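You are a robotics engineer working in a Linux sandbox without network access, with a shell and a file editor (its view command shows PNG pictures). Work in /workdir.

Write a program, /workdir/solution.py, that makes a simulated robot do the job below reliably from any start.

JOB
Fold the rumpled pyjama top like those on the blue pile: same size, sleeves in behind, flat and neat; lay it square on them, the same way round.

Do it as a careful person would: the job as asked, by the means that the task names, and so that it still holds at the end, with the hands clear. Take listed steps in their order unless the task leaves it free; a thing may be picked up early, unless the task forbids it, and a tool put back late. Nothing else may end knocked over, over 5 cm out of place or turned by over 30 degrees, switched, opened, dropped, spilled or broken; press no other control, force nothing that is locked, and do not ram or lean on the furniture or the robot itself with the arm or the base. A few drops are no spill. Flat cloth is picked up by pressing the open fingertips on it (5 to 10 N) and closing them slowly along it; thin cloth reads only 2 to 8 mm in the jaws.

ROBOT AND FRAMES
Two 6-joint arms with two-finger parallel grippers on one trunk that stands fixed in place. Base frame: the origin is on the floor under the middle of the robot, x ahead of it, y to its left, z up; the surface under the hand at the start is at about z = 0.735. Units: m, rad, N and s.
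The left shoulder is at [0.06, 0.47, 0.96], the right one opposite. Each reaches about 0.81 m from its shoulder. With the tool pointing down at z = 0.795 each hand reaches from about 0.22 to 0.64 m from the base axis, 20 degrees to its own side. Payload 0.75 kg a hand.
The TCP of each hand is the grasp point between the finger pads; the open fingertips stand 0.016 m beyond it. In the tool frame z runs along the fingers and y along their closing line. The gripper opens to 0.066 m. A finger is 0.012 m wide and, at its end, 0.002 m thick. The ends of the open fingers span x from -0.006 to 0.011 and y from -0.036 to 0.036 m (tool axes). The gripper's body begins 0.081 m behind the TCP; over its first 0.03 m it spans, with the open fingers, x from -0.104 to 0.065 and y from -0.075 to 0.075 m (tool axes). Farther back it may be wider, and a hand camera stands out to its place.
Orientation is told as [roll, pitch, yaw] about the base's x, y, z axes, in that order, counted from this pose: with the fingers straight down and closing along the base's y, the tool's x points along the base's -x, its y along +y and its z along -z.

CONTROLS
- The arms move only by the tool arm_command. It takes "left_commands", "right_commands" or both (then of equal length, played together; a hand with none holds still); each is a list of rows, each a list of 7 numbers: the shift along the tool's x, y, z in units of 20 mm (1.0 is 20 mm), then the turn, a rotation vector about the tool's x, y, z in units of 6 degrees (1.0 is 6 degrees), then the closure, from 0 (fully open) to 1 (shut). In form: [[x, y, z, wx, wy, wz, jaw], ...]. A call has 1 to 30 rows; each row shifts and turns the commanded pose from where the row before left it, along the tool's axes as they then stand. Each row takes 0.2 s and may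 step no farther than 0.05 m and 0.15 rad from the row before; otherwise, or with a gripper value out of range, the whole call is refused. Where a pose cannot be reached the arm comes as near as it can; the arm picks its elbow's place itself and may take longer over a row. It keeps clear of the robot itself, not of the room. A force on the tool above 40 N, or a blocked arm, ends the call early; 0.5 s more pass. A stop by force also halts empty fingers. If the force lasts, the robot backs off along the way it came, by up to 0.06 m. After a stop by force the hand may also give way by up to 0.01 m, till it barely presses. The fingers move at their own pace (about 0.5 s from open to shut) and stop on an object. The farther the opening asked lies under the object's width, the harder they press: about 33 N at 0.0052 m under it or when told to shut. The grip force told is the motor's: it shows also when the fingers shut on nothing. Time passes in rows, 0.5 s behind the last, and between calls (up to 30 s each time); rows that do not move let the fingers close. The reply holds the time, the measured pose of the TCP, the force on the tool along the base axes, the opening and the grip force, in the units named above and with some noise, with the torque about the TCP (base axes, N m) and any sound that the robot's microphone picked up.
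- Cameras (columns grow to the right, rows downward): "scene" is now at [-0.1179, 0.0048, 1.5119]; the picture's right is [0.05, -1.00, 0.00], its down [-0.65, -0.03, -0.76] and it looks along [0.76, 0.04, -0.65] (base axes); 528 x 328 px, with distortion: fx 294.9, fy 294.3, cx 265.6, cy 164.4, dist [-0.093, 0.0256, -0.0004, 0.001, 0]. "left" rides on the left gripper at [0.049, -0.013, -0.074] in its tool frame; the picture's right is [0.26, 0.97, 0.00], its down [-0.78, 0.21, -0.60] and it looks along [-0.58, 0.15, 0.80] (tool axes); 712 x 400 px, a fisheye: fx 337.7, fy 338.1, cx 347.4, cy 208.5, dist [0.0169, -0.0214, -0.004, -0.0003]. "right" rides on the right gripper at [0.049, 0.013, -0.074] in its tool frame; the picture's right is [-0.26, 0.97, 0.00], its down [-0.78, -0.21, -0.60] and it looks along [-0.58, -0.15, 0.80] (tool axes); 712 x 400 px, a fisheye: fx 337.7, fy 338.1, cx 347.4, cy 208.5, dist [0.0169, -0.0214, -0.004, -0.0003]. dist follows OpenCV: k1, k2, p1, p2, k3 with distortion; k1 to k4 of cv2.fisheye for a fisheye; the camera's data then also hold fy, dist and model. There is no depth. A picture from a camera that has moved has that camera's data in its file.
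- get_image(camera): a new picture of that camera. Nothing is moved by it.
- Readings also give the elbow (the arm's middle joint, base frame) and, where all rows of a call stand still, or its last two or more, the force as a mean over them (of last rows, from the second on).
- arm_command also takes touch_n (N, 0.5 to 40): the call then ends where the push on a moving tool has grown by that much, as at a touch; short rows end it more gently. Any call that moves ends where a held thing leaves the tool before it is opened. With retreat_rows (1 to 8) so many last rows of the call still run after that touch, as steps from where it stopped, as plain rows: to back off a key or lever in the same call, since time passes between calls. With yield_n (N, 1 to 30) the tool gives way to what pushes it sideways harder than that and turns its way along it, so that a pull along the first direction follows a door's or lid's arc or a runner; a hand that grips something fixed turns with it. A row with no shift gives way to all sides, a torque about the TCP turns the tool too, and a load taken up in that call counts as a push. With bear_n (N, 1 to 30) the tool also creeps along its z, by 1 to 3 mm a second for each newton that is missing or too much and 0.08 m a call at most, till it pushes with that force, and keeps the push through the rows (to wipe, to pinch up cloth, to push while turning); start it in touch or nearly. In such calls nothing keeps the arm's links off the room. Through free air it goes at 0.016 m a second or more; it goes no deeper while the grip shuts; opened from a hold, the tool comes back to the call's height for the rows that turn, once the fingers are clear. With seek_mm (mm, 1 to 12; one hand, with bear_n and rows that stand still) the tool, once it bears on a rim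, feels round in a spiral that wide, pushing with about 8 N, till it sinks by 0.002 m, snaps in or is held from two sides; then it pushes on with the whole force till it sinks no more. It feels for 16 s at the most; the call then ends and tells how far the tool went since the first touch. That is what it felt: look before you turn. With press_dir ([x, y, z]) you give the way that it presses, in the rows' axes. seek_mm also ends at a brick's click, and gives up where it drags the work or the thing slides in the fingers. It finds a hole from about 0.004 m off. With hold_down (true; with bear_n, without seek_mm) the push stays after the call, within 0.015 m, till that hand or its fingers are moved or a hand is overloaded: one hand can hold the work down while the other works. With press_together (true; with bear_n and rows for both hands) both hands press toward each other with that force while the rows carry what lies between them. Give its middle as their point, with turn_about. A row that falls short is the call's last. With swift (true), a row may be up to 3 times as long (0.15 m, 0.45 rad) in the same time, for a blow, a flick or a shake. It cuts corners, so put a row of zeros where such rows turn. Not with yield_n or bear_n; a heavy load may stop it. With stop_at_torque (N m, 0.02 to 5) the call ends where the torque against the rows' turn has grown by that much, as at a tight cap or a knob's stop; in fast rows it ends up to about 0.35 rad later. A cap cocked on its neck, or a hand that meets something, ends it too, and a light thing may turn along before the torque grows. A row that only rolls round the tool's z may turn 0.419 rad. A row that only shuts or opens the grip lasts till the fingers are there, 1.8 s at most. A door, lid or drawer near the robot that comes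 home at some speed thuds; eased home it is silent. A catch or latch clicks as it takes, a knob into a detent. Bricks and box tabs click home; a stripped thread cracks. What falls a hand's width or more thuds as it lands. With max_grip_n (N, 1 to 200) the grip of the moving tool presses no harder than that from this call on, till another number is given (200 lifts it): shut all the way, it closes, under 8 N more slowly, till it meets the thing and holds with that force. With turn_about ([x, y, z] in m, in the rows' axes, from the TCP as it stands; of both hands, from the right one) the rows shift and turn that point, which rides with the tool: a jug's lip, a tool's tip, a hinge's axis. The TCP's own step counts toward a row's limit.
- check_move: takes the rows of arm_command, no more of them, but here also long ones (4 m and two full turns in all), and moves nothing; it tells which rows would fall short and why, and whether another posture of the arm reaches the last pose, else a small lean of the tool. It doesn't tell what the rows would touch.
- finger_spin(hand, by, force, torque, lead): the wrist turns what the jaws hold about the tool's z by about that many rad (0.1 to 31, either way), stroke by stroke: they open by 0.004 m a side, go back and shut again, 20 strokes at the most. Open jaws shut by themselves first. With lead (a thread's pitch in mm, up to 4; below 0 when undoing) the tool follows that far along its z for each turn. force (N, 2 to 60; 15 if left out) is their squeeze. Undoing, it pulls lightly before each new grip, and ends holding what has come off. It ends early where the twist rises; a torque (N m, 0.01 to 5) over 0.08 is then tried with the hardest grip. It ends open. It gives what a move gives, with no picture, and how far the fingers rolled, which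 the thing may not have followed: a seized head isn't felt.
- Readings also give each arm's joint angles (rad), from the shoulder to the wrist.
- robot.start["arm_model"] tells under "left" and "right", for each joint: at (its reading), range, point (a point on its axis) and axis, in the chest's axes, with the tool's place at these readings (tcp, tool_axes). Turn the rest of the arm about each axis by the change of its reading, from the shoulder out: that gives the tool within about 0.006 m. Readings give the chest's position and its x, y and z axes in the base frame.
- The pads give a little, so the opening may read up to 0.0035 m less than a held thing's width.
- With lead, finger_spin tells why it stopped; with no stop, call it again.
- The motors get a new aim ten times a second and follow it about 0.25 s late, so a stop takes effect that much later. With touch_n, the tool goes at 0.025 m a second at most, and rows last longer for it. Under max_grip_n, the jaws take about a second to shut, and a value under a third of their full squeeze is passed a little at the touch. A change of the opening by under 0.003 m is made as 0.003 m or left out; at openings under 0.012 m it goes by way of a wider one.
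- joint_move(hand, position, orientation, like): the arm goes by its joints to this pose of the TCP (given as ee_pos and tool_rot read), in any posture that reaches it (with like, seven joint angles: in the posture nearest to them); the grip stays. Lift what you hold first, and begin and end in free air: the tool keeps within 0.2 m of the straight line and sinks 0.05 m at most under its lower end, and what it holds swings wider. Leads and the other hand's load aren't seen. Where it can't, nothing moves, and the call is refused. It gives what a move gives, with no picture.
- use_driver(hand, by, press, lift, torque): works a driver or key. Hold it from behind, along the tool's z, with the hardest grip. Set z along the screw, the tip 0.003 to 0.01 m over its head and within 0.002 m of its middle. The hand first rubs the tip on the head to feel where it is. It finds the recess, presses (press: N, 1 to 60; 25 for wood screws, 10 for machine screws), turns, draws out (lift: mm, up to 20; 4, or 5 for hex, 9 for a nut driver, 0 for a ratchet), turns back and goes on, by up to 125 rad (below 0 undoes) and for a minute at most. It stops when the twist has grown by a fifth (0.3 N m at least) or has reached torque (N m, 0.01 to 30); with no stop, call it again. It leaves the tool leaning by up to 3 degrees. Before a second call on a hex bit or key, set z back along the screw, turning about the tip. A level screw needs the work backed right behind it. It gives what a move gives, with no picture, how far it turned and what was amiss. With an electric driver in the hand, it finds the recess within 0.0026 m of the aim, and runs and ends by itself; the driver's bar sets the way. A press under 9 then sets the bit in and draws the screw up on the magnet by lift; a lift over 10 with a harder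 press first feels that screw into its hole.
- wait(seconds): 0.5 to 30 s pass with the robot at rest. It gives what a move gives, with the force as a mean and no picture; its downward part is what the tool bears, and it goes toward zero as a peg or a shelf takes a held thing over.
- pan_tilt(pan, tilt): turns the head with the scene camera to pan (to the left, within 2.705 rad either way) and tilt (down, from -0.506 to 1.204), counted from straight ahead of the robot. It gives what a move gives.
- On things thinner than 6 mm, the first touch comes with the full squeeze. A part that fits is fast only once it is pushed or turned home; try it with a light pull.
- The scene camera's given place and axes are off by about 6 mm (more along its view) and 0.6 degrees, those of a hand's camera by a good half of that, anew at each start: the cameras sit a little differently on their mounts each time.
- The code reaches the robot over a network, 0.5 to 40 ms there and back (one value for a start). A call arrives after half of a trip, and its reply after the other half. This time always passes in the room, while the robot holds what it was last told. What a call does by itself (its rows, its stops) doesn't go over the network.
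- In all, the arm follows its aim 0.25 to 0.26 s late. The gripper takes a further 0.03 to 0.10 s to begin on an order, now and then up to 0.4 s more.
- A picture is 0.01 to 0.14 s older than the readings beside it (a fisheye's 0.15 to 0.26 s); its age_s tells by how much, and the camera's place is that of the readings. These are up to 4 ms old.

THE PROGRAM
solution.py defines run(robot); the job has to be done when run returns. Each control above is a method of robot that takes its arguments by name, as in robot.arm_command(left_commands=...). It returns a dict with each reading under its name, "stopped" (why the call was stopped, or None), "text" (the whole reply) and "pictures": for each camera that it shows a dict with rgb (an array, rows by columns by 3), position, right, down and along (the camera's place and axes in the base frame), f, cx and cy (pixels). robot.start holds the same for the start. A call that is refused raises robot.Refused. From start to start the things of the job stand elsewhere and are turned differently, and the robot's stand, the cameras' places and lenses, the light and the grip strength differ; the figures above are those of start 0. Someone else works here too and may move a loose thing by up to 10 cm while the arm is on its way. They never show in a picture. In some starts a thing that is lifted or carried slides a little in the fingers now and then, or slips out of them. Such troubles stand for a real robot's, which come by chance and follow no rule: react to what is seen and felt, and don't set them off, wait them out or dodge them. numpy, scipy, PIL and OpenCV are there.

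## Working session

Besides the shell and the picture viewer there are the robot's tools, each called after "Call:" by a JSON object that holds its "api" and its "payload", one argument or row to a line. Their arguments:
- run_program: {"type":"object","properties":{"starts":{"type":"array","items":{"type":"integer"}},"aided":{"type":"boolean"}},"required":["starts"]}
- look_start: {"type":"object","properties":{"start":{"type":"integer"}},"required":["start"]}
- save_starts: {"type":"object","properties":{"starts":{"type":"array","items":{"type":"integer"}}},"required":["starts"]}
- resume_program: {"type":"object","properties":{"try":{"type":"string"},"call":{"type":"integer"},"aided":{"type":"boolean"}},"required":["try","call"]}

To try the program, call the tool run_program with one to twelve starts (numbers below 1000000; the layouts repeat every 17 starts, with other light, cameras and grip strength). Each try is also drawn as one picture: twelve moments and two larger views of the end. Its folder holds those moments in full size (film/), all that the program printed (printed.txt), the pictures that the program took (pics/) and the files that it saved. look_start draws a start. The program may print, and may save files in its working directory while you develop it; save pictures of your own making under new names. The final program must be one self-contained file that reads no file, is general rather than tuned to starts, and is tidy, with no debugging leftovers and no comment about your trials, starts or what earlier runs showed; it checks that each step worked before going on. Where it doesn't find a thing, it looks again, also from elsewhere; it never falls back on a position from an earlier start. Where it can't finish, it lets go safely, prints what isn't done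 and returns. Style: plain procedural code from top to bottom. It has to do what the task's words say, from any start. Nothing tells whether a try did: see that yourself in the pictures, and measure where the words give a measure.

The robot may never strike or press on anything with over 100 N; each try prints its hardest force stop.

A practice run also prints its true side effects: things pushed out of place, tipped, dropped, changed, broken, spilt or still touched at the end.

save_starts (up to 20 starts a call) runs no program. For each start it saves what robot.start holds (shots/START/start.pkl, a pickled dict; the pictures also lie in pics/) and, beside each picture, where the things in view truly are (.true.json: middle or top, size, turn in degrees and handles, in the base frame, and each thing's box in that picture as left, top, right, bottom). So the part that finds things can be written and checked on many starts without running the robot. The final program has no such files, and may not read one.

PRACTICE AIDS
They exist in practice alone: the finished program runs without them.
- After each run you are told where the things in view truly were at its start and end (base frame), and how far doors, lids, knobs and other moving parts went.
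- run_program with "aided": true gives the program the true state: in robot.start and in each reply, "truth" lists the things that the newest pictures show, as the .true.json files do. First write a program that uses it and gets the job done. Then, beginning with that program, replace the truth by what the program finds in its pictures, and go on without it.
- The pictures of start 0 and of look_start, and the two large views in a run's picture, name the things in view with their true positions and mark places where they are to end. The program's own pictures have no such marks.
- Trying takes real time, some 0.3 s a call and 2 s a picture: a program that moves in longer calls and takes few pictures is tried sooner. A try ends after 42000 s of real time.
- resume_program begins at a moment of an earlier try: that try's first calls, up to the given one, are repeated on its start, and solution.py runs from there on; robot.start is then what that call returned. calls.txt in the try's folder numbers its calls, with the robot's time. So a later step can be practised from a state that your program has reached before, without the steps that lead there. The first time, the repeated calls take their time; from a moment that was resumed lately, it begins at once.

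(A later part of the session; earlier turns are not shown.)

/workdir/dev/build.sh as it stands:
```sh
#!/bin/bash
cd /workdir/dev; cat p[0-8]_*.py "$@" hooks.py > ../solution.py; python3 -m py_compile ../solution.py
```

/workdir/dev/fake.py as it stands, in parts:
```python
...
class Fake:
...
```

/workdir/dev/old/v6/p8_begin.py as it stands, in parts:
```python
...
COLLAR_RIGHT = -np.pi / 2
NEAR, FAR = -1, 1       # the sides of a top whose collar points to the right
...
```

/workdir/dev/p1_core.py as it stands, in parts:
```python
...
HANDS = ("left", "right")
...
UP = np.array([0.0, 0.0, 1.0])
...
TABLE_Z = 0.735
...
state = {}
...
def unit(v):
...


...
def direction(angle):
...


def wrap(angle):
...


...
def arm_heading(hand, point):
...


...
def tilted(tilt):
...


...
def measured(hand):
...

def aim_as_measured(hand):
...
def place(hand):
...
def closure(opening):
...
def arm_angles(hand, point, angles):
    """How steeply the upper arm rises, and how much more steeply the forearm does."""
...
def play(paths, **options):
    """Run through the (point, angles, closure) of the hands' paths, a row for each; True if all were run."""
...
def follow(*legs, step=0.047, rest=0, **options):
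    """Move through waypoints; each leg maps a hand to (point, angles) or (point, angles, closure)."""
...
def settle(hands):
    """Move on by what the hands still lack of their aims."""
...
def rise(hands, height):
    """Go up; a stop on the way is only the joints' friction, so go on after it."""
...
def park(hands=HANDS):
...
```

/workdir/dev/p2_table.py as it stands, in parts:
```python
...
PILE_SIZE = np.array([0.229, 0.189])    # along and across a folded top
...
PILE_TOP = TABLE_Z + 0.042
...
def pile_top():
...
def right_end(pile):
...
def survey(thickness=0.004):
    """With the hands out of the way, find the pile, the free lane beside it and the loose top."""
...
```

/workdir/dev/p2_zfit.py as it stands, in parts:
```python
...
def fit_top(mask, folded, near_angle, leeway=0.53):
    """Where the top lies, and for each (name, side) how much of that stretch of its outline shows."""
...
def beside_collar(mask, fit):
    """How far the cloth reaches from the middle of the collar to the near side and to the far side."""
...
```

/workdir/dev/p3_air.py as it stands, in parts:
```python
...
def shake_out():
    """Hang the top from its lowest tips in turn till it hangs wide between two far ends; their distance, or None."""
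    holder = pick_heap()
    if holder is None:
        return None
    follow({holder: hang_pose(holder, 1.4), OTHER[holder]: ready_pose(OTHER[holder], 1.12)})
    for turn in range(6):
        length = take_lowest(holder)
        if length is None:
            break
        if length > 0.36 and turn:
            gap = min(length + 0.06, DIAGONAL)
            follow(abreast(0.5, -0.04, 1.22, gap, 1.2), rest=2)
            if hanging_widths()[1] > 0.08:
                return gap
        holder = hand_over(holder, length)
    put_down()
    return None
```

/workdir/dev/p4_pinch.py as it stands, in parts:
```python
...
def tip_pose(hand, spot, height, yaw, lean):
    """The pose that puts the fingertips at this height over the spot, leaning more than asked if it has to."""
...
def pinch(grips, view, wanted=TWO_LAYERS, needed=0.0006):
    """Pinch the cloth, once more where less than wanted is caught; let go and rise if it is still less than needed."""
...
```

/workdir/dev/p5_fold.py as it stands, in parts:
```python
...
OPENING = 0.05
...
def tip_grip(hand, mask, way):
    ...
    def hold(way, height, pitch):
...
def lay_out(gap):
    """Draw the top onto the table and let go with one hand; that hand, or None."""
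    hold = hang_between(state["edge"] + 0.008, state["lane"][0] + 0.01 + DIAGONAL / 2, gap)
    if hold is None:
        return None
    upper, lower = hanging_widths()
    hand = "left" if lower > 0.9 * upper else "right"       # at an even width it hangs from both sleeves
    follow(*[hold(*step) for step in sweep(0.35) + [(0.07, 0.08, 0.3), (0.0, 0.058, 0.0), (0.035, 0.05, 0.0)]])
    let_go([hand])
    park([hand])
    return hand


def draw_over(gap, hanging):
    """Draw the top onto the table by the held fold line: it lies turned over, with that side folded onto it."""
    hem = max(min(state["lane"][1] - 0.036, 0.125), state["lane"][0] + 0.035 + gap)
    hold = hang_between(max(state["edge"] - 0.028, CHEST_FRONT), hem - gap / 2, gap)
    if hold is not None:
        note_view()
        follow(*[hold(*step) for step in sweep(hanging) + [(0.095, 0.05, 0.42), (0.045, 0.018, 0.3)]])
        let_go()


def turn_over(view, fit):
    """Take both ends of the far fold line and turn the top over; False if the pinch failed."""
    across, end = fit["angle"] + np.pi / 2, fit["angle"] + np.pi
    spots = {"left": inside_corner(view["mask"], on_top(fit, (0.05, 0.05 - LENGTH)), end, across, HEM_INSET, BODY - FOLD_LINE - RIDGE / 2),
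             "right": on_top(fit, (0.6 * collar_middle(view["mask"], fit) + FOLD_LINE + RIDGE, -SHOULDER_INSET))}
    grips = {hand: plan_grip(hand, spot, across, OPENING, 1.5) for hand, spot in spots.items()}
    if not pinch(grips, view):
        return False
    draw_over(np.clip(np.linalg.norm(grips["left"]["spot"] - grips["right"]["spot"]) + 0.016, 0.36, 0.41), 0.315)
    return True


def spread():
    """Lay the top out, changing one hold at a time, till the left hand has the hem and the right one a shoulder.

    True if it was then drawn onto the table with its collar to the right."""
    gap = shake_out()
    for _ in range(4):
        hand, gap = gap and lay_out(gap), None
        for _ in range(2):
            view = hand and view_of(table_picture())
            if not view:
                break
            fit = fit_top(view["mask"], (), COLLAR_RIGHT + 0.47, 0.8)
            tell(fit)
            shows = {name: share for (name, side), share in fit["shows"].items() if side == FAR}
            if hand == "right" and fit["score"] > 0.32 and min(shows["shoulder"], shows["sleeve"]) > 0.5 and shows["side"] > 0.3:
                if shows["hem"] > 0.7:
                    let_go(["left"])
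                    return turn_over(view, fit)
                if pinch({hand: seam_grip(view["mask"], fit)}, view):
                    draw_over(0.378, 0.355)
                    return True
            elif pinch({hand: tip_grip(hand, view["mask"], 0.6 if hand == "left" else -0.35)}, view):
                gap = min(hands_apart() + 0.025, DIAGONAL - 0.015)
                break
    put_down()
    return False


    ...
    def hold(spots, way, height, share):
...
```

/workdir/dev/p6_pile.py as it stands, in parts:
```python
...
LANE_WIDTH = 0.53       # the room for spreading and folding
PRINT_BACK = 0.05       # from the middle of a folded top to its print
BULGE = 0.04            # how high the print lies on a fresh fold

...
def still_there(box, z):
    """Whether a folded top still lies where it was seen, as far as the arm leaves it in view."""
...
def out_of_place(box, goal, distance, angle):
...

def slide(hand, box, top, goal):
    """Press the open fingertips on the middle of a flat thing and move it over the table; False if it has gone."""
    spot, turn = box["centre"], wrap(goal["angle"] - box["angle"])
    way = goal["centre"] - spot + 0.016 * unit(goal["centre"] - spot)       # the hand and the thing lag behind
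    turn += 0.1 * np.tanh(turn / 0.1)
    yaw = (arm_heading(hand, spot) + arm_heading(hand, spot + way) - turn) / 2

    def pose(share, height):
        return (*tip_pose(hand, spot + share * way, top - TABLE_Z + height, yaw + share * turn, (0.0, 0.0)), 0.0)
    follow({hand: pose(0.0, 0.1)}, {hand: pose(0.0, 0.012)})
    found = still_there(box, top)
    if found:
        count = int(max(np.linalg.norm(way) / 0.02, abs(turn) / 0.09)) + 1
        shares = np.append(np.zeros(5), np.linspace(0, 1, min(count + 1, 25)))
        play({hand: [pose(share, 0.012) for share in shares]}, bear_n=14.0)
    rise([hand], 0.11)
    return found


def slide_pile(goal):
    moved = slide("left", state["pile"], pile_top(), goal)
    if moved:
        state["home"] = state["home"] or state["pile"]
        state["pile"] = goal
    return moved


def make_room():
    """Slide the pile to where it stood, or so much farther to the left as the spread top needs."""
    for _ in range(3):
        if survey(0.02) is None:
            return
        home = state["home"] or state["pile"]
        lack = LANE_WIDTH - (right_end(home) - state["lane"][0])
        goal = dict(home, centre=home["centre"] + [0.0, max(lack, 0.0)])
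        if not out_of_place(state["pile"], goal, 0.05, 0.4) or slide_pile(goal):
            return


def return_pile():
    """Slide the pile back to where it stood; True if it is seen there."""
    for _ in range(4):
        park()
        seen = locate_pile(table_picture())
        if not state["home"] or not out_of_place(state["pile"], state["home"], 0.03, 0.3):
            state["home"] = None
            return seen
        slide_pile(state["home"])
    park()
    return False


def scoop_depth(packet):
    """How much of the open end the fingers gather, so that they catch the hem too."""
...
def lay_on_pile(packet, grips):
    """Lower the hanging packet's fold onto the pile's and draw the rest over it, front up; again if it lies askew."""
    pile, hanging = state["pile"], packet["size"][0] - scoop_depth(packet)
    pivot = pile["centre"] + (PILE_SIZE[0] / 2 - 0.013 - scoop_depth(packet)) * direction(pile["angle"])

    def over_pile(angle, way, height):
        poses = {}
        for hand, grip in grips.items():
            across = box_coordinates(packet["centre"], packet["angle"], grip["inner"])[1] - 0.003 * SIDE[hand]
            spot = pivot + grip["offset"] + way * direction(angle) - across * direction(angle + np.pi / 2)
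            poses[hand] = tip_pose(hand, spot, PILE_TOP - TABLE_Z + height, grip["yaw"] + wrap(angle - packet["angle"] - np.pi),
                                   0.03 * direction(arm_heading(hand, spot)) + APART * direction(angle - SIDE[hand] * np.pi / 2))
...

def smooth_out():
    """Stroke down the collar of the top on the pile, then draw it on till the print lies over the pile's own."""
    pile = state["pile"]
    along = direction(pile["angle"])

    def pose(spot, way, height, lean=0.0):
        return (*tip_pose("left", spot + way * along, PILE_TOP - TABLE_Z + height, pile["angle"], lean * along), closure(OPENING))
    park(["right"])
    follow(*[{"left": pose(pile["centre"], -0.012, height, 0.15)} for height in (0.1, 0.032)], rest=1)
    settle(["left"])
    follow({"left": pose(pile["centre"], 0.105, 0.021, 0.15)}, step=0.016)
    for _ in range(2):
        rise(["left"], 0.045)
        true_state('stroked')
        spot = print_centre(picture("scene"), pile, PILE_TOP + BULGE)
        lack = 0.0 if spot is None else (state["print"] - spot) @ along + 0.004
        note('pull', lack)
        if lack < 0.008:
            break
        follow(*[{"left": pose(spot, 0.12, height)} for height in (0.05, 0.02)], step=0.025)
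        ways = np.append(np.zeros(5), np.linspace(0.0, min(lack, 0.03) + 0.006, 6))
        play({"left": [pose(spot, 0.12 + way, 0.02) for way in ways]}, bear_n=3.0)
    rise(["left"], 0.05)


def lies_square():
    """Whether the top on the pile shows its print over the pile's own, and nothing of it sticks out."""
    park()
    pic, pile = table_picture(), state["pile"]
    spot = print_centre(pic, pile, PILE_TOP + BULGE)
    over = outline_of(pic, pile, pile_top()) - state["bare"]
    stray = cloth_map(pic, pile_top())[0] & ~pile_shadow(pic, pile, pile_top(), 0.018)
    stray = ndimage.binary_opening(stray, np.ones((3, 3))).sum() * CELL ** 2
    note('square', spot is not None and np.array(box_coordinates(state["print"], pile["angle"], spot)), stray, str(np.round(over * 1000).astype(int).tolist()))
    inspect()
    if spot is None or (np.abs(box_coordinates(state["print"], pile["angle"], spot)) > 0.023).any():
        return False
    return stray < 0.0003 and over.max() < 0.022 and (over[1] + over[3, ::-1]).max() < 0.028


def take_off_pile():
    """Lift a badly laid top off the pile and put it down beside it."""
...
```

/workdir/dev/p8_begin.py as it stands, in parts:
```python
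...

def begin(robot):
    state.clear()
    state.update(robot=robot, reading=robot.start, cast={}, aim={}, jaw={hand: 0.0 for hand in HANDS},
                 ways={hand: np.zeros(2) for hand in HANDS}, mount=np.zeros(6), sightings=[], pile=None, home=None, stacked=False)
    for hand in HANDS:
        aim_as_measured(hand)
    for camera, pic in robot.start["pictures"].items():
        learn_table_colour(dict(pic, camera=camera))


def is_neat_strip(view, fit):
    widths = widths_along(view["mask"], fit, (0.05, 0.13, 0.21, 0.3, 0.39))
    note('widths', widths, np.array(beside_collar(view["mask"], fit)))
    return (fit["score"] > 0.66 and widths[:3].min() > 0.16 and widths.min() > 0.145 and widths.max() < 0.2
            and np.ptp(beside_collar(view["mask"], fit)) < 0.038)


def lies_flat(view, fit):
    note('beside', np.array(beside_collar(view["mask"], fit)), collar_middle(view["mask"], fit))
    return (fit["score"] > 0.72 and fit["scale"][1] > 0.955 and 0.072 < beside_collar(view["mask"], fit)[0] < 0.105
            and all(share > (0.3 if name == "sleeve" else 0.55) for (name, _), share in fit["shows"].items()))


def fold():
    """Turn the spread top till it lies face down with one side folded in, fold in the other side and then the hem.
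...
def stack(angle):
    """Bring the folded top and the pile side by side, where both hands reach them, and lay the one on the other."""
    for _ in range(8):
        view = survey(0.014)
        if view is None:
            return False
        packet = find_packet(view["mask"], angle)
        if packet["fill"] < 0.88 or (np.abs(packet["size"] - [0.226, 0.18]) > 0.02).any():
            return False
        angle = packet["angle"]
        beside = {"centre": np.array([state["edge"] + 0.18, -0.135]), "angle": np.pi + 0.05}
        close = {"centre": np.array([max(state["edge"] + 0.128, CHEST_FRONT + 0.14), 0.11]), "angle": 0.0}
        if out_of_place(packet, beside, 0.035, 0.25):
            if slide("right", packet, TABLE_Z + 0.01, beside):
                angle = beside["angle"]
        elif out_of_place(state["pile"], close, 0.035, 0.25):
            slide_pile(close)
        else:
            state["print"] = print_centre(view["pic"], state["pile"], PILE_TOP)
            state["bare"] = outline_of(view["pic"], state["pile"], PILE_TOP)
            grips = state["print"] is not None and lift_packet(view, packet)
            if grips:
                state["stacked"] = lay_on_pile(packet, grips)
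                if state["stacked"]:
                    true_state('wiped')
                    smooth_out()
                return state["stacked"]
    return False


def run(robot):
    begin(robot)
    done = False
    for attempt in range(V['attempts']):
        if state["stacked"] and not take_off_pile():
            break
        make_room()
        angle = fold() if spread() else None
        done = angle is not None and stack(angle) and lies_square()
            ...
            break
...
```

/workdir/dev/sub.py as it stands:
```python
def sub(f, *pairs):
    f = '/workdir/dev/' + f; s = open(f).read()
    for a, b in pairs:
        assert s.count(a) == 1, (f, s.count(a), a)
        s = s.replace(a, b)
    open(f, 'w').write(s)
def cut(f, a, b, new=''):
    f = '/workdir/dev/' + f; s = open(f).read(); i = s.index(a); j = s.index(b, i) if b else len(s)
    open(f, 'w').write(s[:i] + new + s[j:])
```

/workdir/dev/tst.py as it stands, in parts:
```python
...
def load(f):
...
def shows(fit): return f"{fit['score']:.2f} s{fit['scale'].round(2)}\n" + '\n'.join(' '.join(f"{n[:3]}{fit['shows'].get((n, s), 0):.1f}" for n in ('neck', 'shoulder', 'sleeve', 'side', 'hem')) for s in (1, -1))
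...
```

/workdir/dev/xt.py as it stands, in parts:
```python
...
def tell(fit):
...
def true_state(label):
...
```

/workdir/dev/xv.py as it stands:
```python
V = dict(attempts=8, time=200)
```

View /workdir/pics/a.png

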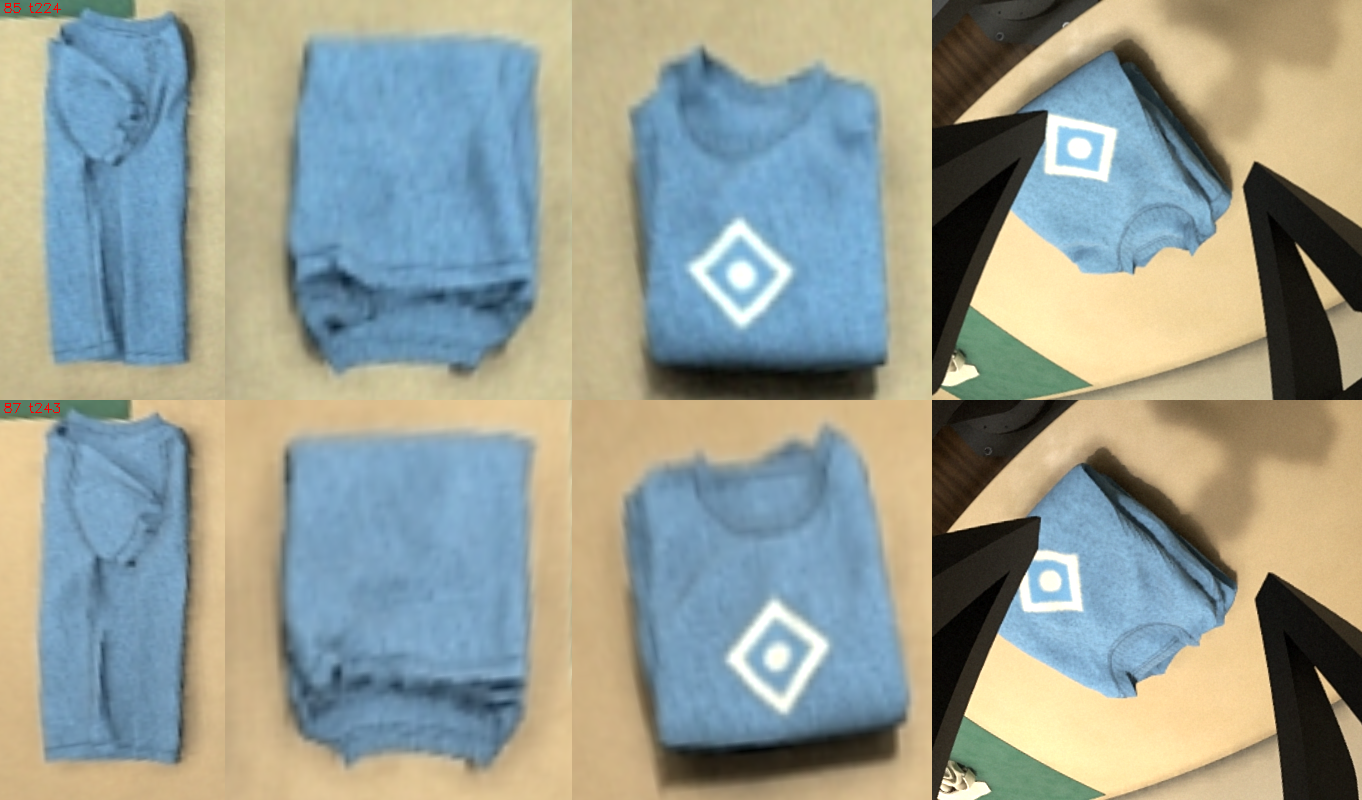

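```bash
cd /workdir/dev; cat > /tmp/e.py <<'EOF'
from sub import *
cut('p6_pile.py', 'def smooth_out():', 'def lies_square():', '''def smooth_out():
    """Stroke lightly over the collar of the top on the pile, in case it has stayed up."""
    pile = state["pile"]
    along = direction(pile["angle"])

    def pose(way, height):
        spot = pile["centre"] + way * along
        return {"left": (*tip_pose("left", spot, PILE_TOP - TABLE_Z + height, pile["angle"], 0.15 * along), closure(OPENING))}
    park(["right"])
    follow(pose(0.0, 0.1), pose(0.0, 0.03), rest=1)
    settle(["left"])
    follow(pose(0.115, 0.021), step=0.016)
    rise(["left"], 0.08)


''')
cut('p6_pile.py', 'def slide(hand', 'def return_pile():', '''def slide(hand, box, top, goal):
    """Press the open fingertips on the middle of a flat thing and move it over the table.

    Returns roughly where it got to, or None if it no longer lay where it was seen."""
    spot, turn = box["centre"], wrap(goal["angle"] - box["angle"])
    way = goal["centre"] - spot + 0.016 * unit(goal["centre"] - spot)       # the hand and the thing lag behind
    turn += 0.1 * np.tanh(turn / 0.1)
    yaw = (arm_heading(hand, spot) + arm_heading(hand, spot + way) - turn) / 2

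    def pose(share, height):
        point, angles = tip_pose(hand, spot + share * way, top - TABLE_Z - PRESS_DEPTH, yaw + share * turn, (0.0, 0.0))
        return point + (PRESS_DEPTH + height) * UP, angles, 0.0
    follow({hand: pose(0.0, 0.1)}, {hand: pose(0.0, 0.012)})
    reached = None
    if still_there(box, top):
        count = int(max(np.linalg.norm(way) / 0.02, abs(turn) / 0.09)) + 1
        shares = np.append(np.zeros(5), np.linspace(0, 1, min(count + 1, 25)))
        play({hand: [pose(share, 0.012) for share in shares]}, bear_n=14.0)
        share = np.clip((measured(hand)[0][:2] - spot) @ way / (way @ way), 0, 1)
        reached = {"centre": spot + share * way, "angle": box["angle"] + share * turn}
    rise([hand], 0.11)
    return reached


def slide_pile(goal):
    reached = slide("left", state["pile"], pile_top(), goal)
    if reached:
        state["home"] = state["home"] or state["pile"]
        state["pile"] = reached


def make_room():
    """Slide the pile to where it stood, or so much farther to the left as the spread top needs."""
    for _ in range(3):
        if survey(0.02) is None:
            return
        home = state["home"] or state["pile"]
        lack = LANE_WIDTH - (right_end(home) - state["lane"][0])
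        goal = dict(home, centre=home["centre"] + [0.0, max(lack, 0.0)])
        if not out_of_place(state["pile"], goal, 0.05, 0.4):
            return
        slide_pile(goal)


''')
sub('p6_pile.py',
 ('(PILE_SIZE[0] / 2 - 0.013 - scoop_depth(packet))', '(PILE_SIZE[0] / 2 - scoop_depth(packet))'),
 ('''BULGE = 0.04 ''', '''PRESS_DEPTH = 0.03      # so far the aim of a pressing hand sinks below what it touches
BULGE = 0.04 '''))
sub('p8_begin.py',
 ('''            if slide("right", packet, TABLE_Z + 0.01, beside):
                angle = beside["angle"]
''', '''            angle = (slide("right", packet, TABLE_Z + 0.01, beside) or packet)["angle"]
'''),
 ('0.072 < beside_collar(view["mask"], fit)[0] < 0.105', '0.072 < beside_collar(view["mask"], fit)[0] < 0.098'),
 ('widths.min() > 0.145', 'widths.min() > 0.142'))
sub('p5_fold.py',
 ('''    hand = "left" if lower > 0.9 * upper else "right"       # at an even width it hangs from both sleeves
''', '''    by_both_sleeves = lower > 0.9 * upper and upper < gap - 0.085
    hand = "left" if by_both_sleeves else "right"
'''),
 ('def draw_over(gap, hanging):', 'def draw_over(gap, hanging, margin):'),
 ('state["lane"][0] + 0.035 + gap', 'state["lane"][0] + margin + gap'),
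 ('0.36, 0.41), 0.315)', '0.36, 0.41), 0.315, 0.018)'),
 ('draw_over(0.378, 0.355)', 'draw_over(0.378, 0.355, 0.035)'),
 ('''    for _ in range(4):
        hand, gap''', '''    for lays_left in (2, 1, 0):
        hand, gap'''),
 ('''            if hand == "right" and fit["score"] > 0.32 and min(shows["shoulder"], shows["sleeve"]) > 0.5 and shows["side"] > 0.3:
''', '''            far_sleeve = fit["score"] > 0.25 and min(shows["shoulder"], shows["sleeve"]) > 0.5
            if hand == "right" and far_sleeve and fit["score"] > 0.32 and shows["side"] > 0.3:
'''),
 ('''elif pinch({hand: tip_grip(hand, view["mask"], 0.6 if hand == "left" else -0.35)}, view):''',
  '''elif lays_left and pinch({hand: tip_grip(hand, view["mask"], 0.6 if hand == "left" or far_sleeve else -0.35)}, view):'''),
)
sub('p3_air.py',
 ('''    for turn in range(6):
''', '''    for turn in range(4):
'''))
EOF
PYTHONPATH=. python3 /tmp/e.py; python3 undef.py; cd ../runs;  awk '$1>=86 && $1<=91' 046_start97/log.txt | grep -v -E " pile \{| fine " | sed -E 's/ pile \(.*//' | cut -c1-260; grep -h -E "^ *(153|197)\..* fit " 046_start97/log.txt | cut -c1-220
```

```text
unused ['side_view', 'ticket']
  86.3   783   #57 10  r[ 0.241 -0.5    1.028] e[ 1. -0. -2.] F[ 2. -2. -7.] w66.0 q4=0.0
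  86.3   783 < lay_out (0.449) -> right
  86.3   783   #58 pic ['068_scene'] [[0.455, 0.013, 0.737], [0.29, 0.217, 0.782], [0.505, 0.112, 0.736], [0.328, -0.216, 0.738]] [0.273, 0.006, 0.737] 0.39
  86.3   784 fit 0.18 [ 0.384 -0.219] -96 [0.999 1.043] hem-1:0.3 hem1:0.0 nec-1:0.0 nec1:0.0 sho-1:0.4 sho1:0.0 sid-1:1.0 sid1:0.0 sle-1:0.0 sle1:0.0 lane [-0.264  0.274] mount [-0.    -0.004  0.     0.001 -0.     0.   ]
  87.5   795   #59 1  r[ 0.241 -0.5    1.029] e[-0.  0.  1.] F[ 4. -3. -6.] w33.0 q4=0.0
  88.4   805   #60 2  r[ 0.242 -0.501  1.115] e[ 1. -0. -4.] F[-6.  3. -8.] w33.0 q4=0.0
  88.4   805 < pinch ({right:None}, {pic:<pic>, mask:<(380, 581)>, print:<(380, 581)>, hidden:<(380, 581)>, z:0.738}) -> False
  88.4   805   #61 pic ['071_scene'] [[0.455, 0.013, 0.737], [0.29, 0.217, 0.782], [0.505, 0.112, 0.736], [0.328, -0.216, 0.738]] [0.273, 0.006, 0.737] 0.39
  88.4   806 fit 0.18 [ 0.4   -0.183] -94 [1.    0.965] hem-1:0.3 hem1:0.0 nec-1:0.0 nec1:0.0 sho-1:0.2 sho1:0.0 sid-1:1.0 sid1:0.0 sle-1:0.1 sle1:0.0 lane [-0.264  0.274] mount [-0.    -0.004  0.     0.001 -0.     0.   ]
  89.4   813   #62 1  r[ 0.242 -0.501  1.116] e[ 1. -1. -3.] F[ -6.   3. -10.] w33.0 q4=0.0
  90.3   822   #63 2  r[ 0.243 -0.502  1.204] e[ 2. -1. -4.] F[ -6.   0. -11.] w33.0 q4=0.0
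  90.3   822 < pinch ({right:None}, {pic:<pic>, mask:<(380, 581)>, print:<(380, 581)>, hidden:<(380, 581)>, z:0.738}) -> False
 153.2  1553 fit 0.31 [ 0.383 -0.105] -41 [1.013 1.019] hem-1:0.0 hem1:0.0 nec-1:1.0 nec1:1.0 sho-1:0.4 sho1:1.0 sid-1:0.0 sid1:0.1 sle-1:0.0 sle1:0.9 lane [-0.27   0.268] mount [-0.    -0.004  0.     0.001 -0.     0.   
 197.5  2190 fit 0.26 [ 0.434 -0.042] -14 [0.987 1.051] hem-1:0.0 hem1:0.0 nec-1:1.0 nec1:0.8 sho-1:1.0 sho1:1.0 sid-1:0.0 sid1:0.0 sle-1:0.6 sle1:0.3 lane [-0.27   0.268] mount [-0.001 -0.01   0.001  0.003 -0.001 -0.002
```

```bash
cd /workdir/dev; cat > /tmp/e.py <<'EOF'
from sub import *
cut('p8_begin.py', 'def run(robot):', None, '''def fold_and_stack():
    """One go at the whole job, from wherever the top lies; True if it is then seen lying square on the pile."""
    if state["stacked"] and not take_off_pile():
        return False
    make_room()
    angle = fold() if spread() else None
    return angle is not None and stack(angle) and lies_square()


def carefully(step):
    """Run a step; if a move is refused or can't be worked out, lay down what the hands hold."""
    for action in (step, put_down):
        try:
            return action()
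        except (state["robot"].Refused, ValueError, IndexError) as error:
            print("A step was broken off:", error)
            for hand in HANDS:
                aim_as_measured(hand)
    return None


def run(robot):
    begin(robot)
    for _ in range(ATTEMPTS):
        done = carefully(fold_and_stack)
        if done or state["reading"]["t"] > PATIENCE:
            break
    true_state('laid')
    back = carefully(return_pile)
    true_state('end')
    if not done:
        print("Not done: the top does not lie neatly folded on the pile.")
    if not back:
        print("Not done: the pile is not seen back in its place.")
''')
sub('p8_begin.py', ('''def begin(robot):''', '''ATTEMPTS = 12
PATIENCE = 1500.0       # seconds after which no new attempt is begun


def begin(robot):'''))
EOF
PYTHONPATH=. python3 /tmp/e.py; echo 'PATIENCE = 200' > xv.py; cat > x16.py <<'EOF'


def run(robot):
    begin(robot)
    for _ in range(ATTEMPTS):
        done = fold_and_stack()
        if state['stacked'] or state["reading"]["t"] > PATIENCE:
            break
    true_state('laid'); print('done', done)
    if state['stacked'] and state["reading"]["t"] < 300:
        note('take_off', take_off_pile())
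        make_room()
        if spread():
            view = survey(); tell(fit_top(view["mask"], (NEAR,), COLLAR_RIGHT))
EOF
./build.sh xt.py xv.py x16.py; python3 undef.py; cat > /tmp/t.py <<'EOF'
exec(open('/workdir/dev/tst.py').read())
import sys; sys.path.insert(0,'/workdir/dev')
from fake import Fake
def note(*a): pass
def still_there(*a): return True
for hand,c,a,top,g,ga in (('right',(0.392,0.051),-1.56,0.745,(0.468,-0.135),3.19),('right',(0.42,0.06),-1.56,0.745,(0.468,-0.135),3.19),('left',(0.59,0.3),0.3,0.777,(0.39,0.11),0),('left',(0.39,0.11),0,0.79,(0.45,0.435),-0.5)):
    r=Fake(); begin(r); park(); r.trace.clear()
    print(slide(hand,dict(centre=np.array(c),angle=a),top,dict(centre=np.array(g),angle=ga)), min(t['q2'] for t in r.trace).round(2), max(t['q6'] for t in r.trace).round(2), tip_pose(hand,c,top-TABLE_Z-0.03,0,(0,0))[1], tip_pose(hand,c,top-TABLE_Z+0.012,0,(0,0))[1])
EOF
python3 /tmp/t.py
```

```text
unused ['side_view', 'ticket']
{'centre': array([ 0.474, -0.15 ]), 'angle': np.float64(-3.192195475234698)} 0.26 0.65 [ 0.162  0.    -1.003] [ 0.15   0.    -1.003]
{'centre': array([ 0.472, -0.151]), 'angle': np.float64(-3.1931853071795766)} 0.26 0.66 [ 0.29   0.    -0.974] [ 0.268  0.    -0.974]
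{'centre': array([0.378, 0.099]), 'angle': np.float64(-0.09950547536867288)} 0.46 0.08 [-0.    0.    0.31] [-0.    0.    0.31]
{'centre': array([0.453, 0.449]), 'angle': np.float64(-0.5967496507094667)} 0.73 0.69 [-0.     0.     0.829] [-0.     0.     0.829]
```

```bash
cd /workdir/dev; cat > /tmp/t2.py <<'EOF'
exec(open('/workdir/dev/tst.py').read())
st=pickle.load(open('/workdir/shots/0/start.pkl','rb'))
m=st['arm_model']['right']; print({k:(v if k!='joints' else [(j['at'],j['range']) for j in v]) for k,v in m.items()})
state.update(reading=st,aim={}); aim_as_measured('right'); print(arm_angles('right',*state['aim']['right']))
for tilt in (0.15,0.2,0.25,0.3):
  print(tilt,[arm_angles('right',np.array([0.392,0.051,z]),tilted(tilt))[0].round(3) for z in (0.76,0.73,0.71,0.69)])
for d in (0.03,0.05,0.07): print(d,tip_pose('right',(0.392,0.051),0.01-d,0,(0,0))[1])
EOF
python3 /tmp/t2.py; grep -h -B3 "< slide (right" ../runs/04[456]*/log.txt | grep -E "#[0-9]+ [12][0-9] |slide" | cut -c1-120 | head -30
```

```text
{'at': [1.04283, 0.16808, 0.0, 1.28875, 0.00209, 1.69768, 1.04179], 'range': [[-3.05433, 3.05433], [-1.81514, 1.22173], [0.0, 0.0], [0.03491, 3.10669], [-3.05433, 3.05433], [-1.8326, 2.19911], [-3.05433, 3.05433]], 'point': [[0.06, -0.47, -0.048], [0.06, -0.47, 0.0], [0.06, -0.47, 0.0], [0.1149, -0.3759, 0.2858], [0.215, -0.2043, 0.3086], [0.265, -0.1185, 0.3199], [0.2641, -0.1195, 0.2152]], 'axis': [[0.0, 0.0, 1.0], [-0.8638, 0.5038, 0.0], [0.0, 0.0, 0.0], [-0.8638, 0.5038, 0.0], [0.5005, 0.8582, 0.1137], [-0.864, 0.5036, 0.0022], [-0.0083, -0.01, -0.9999]], 'slides': [False, False, False, False, False, False, False], 'tcp': [0.2634, -0.1205, 0.1202], 'tool_axes': [[-1.0, -0.0004, 0.0075], [-0.0005, 1.0, -0.01], [-0.0075, -0.01, -0.9999]]}
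[ 1.213 -1.093]
0.15 [np.float64(0.241), np.float64(0.184), np.float64(0.14), np.float64(0.091)]
0.2 [np.float64(0.298), np.float64(0.241), np.float64(0.198), np.float64(0.15)]
0.25 [np.float64(0.343), np.float64(0.285), np.float64(0.243), np.float64(0.196)]
0.3 [np.float64(0.381), np.float64(0.322), np.float64(0.279), np.float64(0.233)]
0.03 [ 0.162  0.    -1.003]
0.05 [ 0.202  0.    -1.003]
0.07 [ 0.252  0.    -1.003]
 163.7  1545   #101 24  r[ 0.436 -0.139  0.761] e[ -1.  11. -12.] F[ 9. 13. 18.] w65.0 q4=0.0
 165.0  1570 < slide (right, {centre:[0.395 0.004], angle:-1.646, size:[0.215 0.175], fill:0.977}, 0.745, {centre:[ 0.43
 170.2  1574   #106 24  r[ 0.487 -0.13   0.759] e[ 10.  20. -14.] F[13. 15. 18.] w65.3 q4=0.0
 171.5  1598 < slide (right, {centre:[0.413 0.047], angle:-1.604, size:[0.219 0.179], fill:0.977}, 0.745, {centre:[ 0.47
 219.3  2030   #131 10  r[ 0.467 -0.134  0.759] e[ 10.  -1. -14.] F[18.  8. 17.] w64.3 q4=-0.0
 220.7  2047 < slide (right, {centre:[ 0.522 -0.137], angle:3.261, size:[0.214 0.19 ], fill:0.953}, 0.745, {centre:[ 0.4
 285.7  2695 < slide (right, {centre:[ 0.509 -0.133], angle:3.174, size:[0.211 0.191], fill:0.950}, 0.745, {centre:[ 0.4
 160.6  1374   #106 22  r[ 0.443 -0.134  0.761] e[  9.  16. -12.] F[11. 14. 19.] w64.8 q4=0.0
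 161.9  1396 < slide (right, {centre:[ 0.418 -0.001], angle:-1.776, size:[0.216 0.174], fill:0.978}, 0.745, {centre:[ 0.
 158.9  1422   #104 24  r[ 0.438 -0.141  0.76 ] e[  1.   9. -13.] F[10. 12. 18.] w65.0 q4=0.0
 160.2  1439 < slide (right, {centre:[0.39  0.005], angle:-1.627, size:[0.22  0.172], fill:0.964}, 0.745, {centre:[ 0.43
 177.3  1586   #110 23  r[ 0.446 -0.134  0.76 ] e[ 11.  16. -13.] F[10. 14. 19.] w65.3 q4=0.0
 178.6  1609 < slide (right, {centre:[0.406 0.009], angle:-1.681, size:[0.218 0.166], fill:0.977}, 0.745, {centre:[ 0.43
 176.0  1963   #115 24  r[ 0.432 -0.138  0.759] e[ -5.  12. -14.] F[ 7. 13. 17.] w66.0 q4=0.0
 177.4  1986 < slide (right, {centre:[ 0.391 -0.009], angle:-1.597, size:[0.22  0.171], fill:0.988}, 0.745, {centre:[ 0.
 302.8  2743   #200 23  r[ 0.436 -0.134  0.758] e[ -1.  16. -15.] F[ 9. 15. 18.] w64.4 q4=0.0
 304.2  2759 < slide (right, {centre:[ 0.387 -0.001], angle:-1.670, size:[0.22  0.173], fill:0.978}, 0.745, {centre:[ 0.
 176.7  1771   #115 24  r[ 0.443 -0.132  0.76 ] e[  6.  18. -13.] F[ 8. 13. 18.] w64.6 q4=0.0
 178.0  1789 < slide (right, {centre:[0.381 0.022], angle:-1.600, size:[0.21  0.178], fill:0.987}, 0.745, {centre:[ 0.43
 173.2  1708   #111 24  r[ 0.441 -0.128  0.76 ] e[  5.  22. -13.] F[ 8. 13. 18.] w65.9 q4=0.0
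 174.5  1734 < slide (right, {centre:[0.391 0.02 ], angle:-1.659, size:[0.225 0.168], fill:0.981}, 0.745, {centre:[ 0.43
 164.7  1577   #103 25  r[ 0.438 -0.137  0.76 ] e[ -0.  13. -13.] F[10. 14. 18.] w65.1 q4=0.0
 166.0  1593 < slide (right, {centre:[ 0.384 -0.001], angle:-1.566, size:[0.21 0.18], fill:0.978}, 0.745, {centre:[ 0.43
 157.7  1470   #104 23  r[ 0.433 -0.142  0.761] e[ -3.   8. -12.] F[ 4. 10. 16.] w66.0 q4=0.0
 159.0  1494 < slide (right, {centre:[ 0.397 -0.017], angle:-1.721, size:[0.228 0.173], fill:0.973}, 0.745, {centre:[ 0.
 169.9  1630   #104 23  r[ 0.432 -0.143  0.76 ] e[ -2.   8. -13.] F[ 6. 13. 18.] w65.9 q4=0.0
 171.2  1660 < slide (right, {centre:[ 0.417 -0.015], angle:-1.666, size:[0.222 0.177], fill:0.984}, 0.745, {centre:[ 0.
 173.5  1598   #108 25  r[ 0.482 -0.128  0.759] e[  5.  22. -14.] F[11. 16. 17.] w63.7 q4=0.0
 174.9  1630 < slide (right, {centre:[0.386 0.053], angle:-1.548, size:[0.211 0.174], fill:0.979}, 0.745, {centre:[ 0.46
 172.4  1661   #120 25  r[0.409 0.035 0.759] e[-68. 185. -14.] F[-9. -9. 15.] w65.6 q4=0.0 !! right hand out of reach, a
```

```bash
cd /workdir/dev; sed -i 's/^PRESS_DEPTH = 0.03 /PRESS_DEPTH = 0.07 /; s/so far the aim of a pressing hand sinks/so far the aim of a pressing hand may sink/' p6_pile.py; python3 /tmp/t.py | cut -c1-110; ./build.sh xt.py xv.py x16.py
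```

```text
{'centre': array([ 0.474, -0.15 ]), 'angle': np.float64(-3.1931853071795766)} 0.35 0.65 [ 0.162  0.    -1.003]
{'centre': array([ 0.472, -0.151]), 'angle': np.float64(-3.1931853071795766)} 0.35 0.67 [ 0.29   0.    -0.974]
{'centre': array([0.378, 0.099]), 'angle': np.float64(-0.09950547536867288)} 0.46 0.08 [-0.    0.    0.31] [-0
{'centre': array([0.453, 0.449]), 'angle': np.float64(-0.5967496507094667)} 0.73 0.69 [-0.     0.     0.829] [
```

Call:
{"api": "run_program", "payload": {
  "starts": [86,88,106,109,94,96],
  "aided": true
}}

```text
start 86: the program ran to its end; ended at 373 s after 237 calls; force stops 0; side effects: none; picture: runs/047_start86/film.png
truly, at the start (base frame, m): rumpled pyjama top middle [0.464, 0.088, 0.757], its own corners (two of the hem, then the upper outer ends) [[0.418, 0.057, 0.738], [0.467, 0.095, 0.737], [0.507, 0.033, 0.736], [0.402, 0.195, 0.737]], the middle of its top edge [0.504, 0.13, 0.737], 22% lying open; slatted drainer middle [0.32, -0.355, 0.744], turned 0.0 degrees
truly, at the end (base frame, m): rumpled pyjama top middle [0.386, -0.081, 0.742], its own corners (two of the hem, then the upper outer ends) [[0.471, 0.137, 0.737], [0.257, 0.083, 0.771], [0.399, -0.156, 0.743], [0.598, -0.197, 0.742]], the middle of its top edge [0.346, -0.271, 0.737], 70% lying open; pink soap middle [0.32, -0.47, 0.747], turned 0.0 degrees; soap dish middle [0.32, -0.595, 0.75], turned 0.0 degrees; slatted drainer middle [0.32, -0.355, 0.744], turned 0.0 degrees; soap lid middle [0.32, -0.72, 0.759], turned 0.0 degrees; folded pyjama top middle [0.545, 0.413, 0.766], turned -101.0 degrees; folded pyjama top middle [0.554, 0.412, 0.745], turned -103.0 degrees
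done True

start 88: the program ran to its end; ended at 281 s after 184 calls; force stops 0; side effects: none; picture: runs/047_start88/film.png
truly, at the start (base frame, m): rumpled pyjama top middle [0.435, 0.043, 0.757], its own corners (two of the hem, then the upper outer ends) [[0.379, 0.04, 0.738], [0.441, 0.047, 0.737], [0.442, -0.027, 0.736], [0.436, 0.166, 0.737]], the middle of its top edge [0.49, 0.059, 0.737], 22% lying open; folded pyjama top middle [0.432, 0.344, 0.766], turned -86.0 degrees; folded pyjama top middle [0.444, 0.351, 0.745], turned -88.0 degrees; slatted drainer middle [0.32, -0.355, 0.744], turned 0.0 degrees
truly, at the end (base frame, m): rumpled pyjama top middle [0.449, -0.046, 0.77], its own corners (two of the hem, then the upper outer ends) [[0.535, -0.092, 0.747], [0.465, 0.005, 0.792], [0.445, -0.027, 0.75], [0.403, -0.1, 0.736]], the middle of its top edge [0.505, -0.081, 0.739], 17% lying open; pink soap middle [0.32, -0.47, 0.747], turned 0.0 degrees; soap dish middle [0.32, -0.595, 0.75], turned 0.0 degrees; slatted drainer middle [0.32, -0.355, 0.744], turned 0.0 degrees; soap lid middle [0.32, -0.72, 0.759], turned 0.0 degrees; folded pyjama top middle [0.432, 0.344, 0.766], turned -86.0 degrees; folded pyjama top middle [0.444, 0.351, 0.745], turned -88.0 degrees
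done False

start 106: the program ran to its end; ended at 343 s after 227 calls; force stops 0; side effects: pj pile was pushed out of place; picture: runs/047_start106/film.png
truly, at the start (base frame, m): rumpled pyjama top middle [0.501, 0.026, 0.757], its own corners (two of the hem, then the upper outer ends) [[0.445, 0.025, 0.738], [0.507, 0.03, 0.737], [0.506, -0.044, 0.736], [0.506, 0.149, 0.737]], the middle of its top edge [0.557, 0.04, 0.737], 22% lying open; folded pyjama top middle [0.461, 0.38, 0.766], turned -104.0 degrees; folded pyjama top middle [0.471, 0.38, 0.745], turned -107.0 degrees; slatted drainer middle [0.37, -0.305, 0.744], turned 0.0 degrees
truly, at the end (base frame, m): rumpled pyjama top middle [0.494, 0.017, 0.769], its own corners (two of the hem, then the upper outer ends) [[0.526, 0.007, 0.737], [0.47, 0.025, 0.737], [0.547, 0.039, 0.736], [0.56, 0.049, 0.744]], the middle of its top edge [0.515, 0.075, 0.759], 18% lying open; soap dish middle [0.37, -0.545, 0.75], turned 0.0 degrees; pink soap middle [0.37, -0.42, 0.747], turned 0.0 degrees; soap lid middle [0.37, -0.67, 0.759], turned 0.0 degrees; slatted drainer middle [0.37, -0.305, 0.744], turned 0.0 degrees; folded pyjama top middle [0.463, 0.439, 0.766], turned -109.0 degrees
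done False

start 109: the program ran to its end; ended at 214 s after 154 calls; force stops 1, the hardest at 40 N; side effects: none; picture: runs/047_start109/film.png
truly, at the start (base frame, m): rumpled pyjama top middle [0.516, 0.121, 0.757], its own corners (two of the hem, then the upper outer ends) [[0.462, 0.107, 0.738], [0.521, 0.126, 0.737], [0.537, 0.054, 0.736], [0.494, 0.242, 0.737]], the middle of its top edge [0.567, 0.147, 0.737], 22% lying open; folded pyjama top middle [0.552, 0.409, 0.766], turned -83.0 degrees; folded pyjama top middle [0.564, 0.418, 0.745], turned -86.0 degrees; slatted drainer middle [0.37, -0.305, 0.744], turned 0.0 degrees
truly, at the end (base frame, m): rumpled pyjama top middle [0.486, 0.009, 0.769], its own corners (two of the hem, then the upper outer ends) [[0.383, 0.062, 0.737], [0.47, 0.084, 0.74], [0.499, 0.053, 0.769], [0.46, -0.078, 0.753]], the middle of its top edge [0.499, 0.011, 0.825], 18% lying open; soap dish middle [0.37, -0.545, 0.75], turned 0.0 degrees; pink soap middle [0.37, -0.42, 0.747], turned 0.0 degrees; soap lid middle [0.37, -0.67, 0.759], turned 0.0 degrees; slatted drainer middle [0.37, -0.305, 0.744], turned 0.0 degrees; folded pyjama top middle [0.552, 0.409, 0.766], turned -83.0 degrees; folded pyjama top middle [0.564, 0.418, 0.745], turned -86.0 degrees
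done False

start 94: the program ran to its end; ended at 370 s after 224 calls; force stops 0; side effects: none; picture: runs/047_start94/film.png
truly, at the start (base frame, m): rumpled pyjama top middle [0.492, -0.029, 0.757], its own corners (two of the hem, then the upper outer ends) [[0.437, -0.039, 0.738], [0.498, -0.025, 0.737], [0.509, -0.098, 0.736], [0.478, 0.093, 0.737]], the middle of its top edge [0.545, -0.007, 0.737], 22% lying open; slatted drainer middle [0.32, -0.355, 0.744], turned 0.0 degrees; pink soap middle [0.32, -0.47, 0.747], turned 0.0 degrees
truly, at the end (base frame, m): rumpled pyjama top middle [0.428, -0.005, 0.778], its own corners (two of the hem, then the upper outer ends) [[0.45, 0.037, 0.737], [0.423, 0.051, 0.819], [0.417, 0.032, 0.745], [0.448, -0.023, 0.736]], the middle of its top edge [0.44, 0.032, 0.736], 13% lying open; pink soap middle [0.32, -0.47, 0.747], turned 0.0 degrees; soap dish middle [0.32, -0.595, 0.75], turned 0.0 degrees; slatted drainer middle [0.32, -0.355, 0.744], turned 0.0 degrees; soap lid middle [0.32, -0.72, 0.759], turned 0.0 degrees
done False

start 96: the program ran to its end; ended at 400 s after 253 calls; force stops 0; side effects: none; picture: runs/047_start96/film.png
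truly, at the start (base frame, m): rumpled pyjama top middle [0.442, -0.031, 0.757], its own corners (two of the hem, then the upper outer ends) [[0.389, -0.048, 0.738], [0.447, -0.026, 0.737], [0.466, -0.097, 0.736], [0.414, 0.089, 0.737]], the middle of its top edge [0.493, -0.003, 0.737], 22% lying open; folded pyjama top middle [0.459, 0.335, 0.766], turned -96.0 degrees; slatted drainer middle [0.32, -0.355, 0.744], turned 0.0 degrees; folded pyjama top middle [0.469, 0.333, 0.745], turned -98.0 degrees
truly, at the end (base frame, m): rumpled pyjama top middle [0.454, -0.03, 0.77], its own corners (two of the hem, then the upper outer ends) [[0.446, 0.001, 0.807], [0.5, 0.048, 0.742], [0.434, -0.043, 0.736], [0.384, -0.004, 0.762]], the middle of its top edge [0.411, -0.083, 0.743], 15% lying open; pink soap middle [0.32, -0.47, 0.747], turned 0.0 degrees; soap dish middle [0.32, -0.595, 0.75], turned 0.0 degrees; slatted drainer middle [0.32, -0.355, 0.744], turned 0.0 degrees; soap lid middle [0.32, -0.72, 0.759], turned 0.0 degrees; folded pyjama top middle [0.458, 0.368, 0.766], turned -102.0 degrees; folded pyjama top middle [0.468, 0.367, 0.745], turned -105.0 degrees
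done True
```

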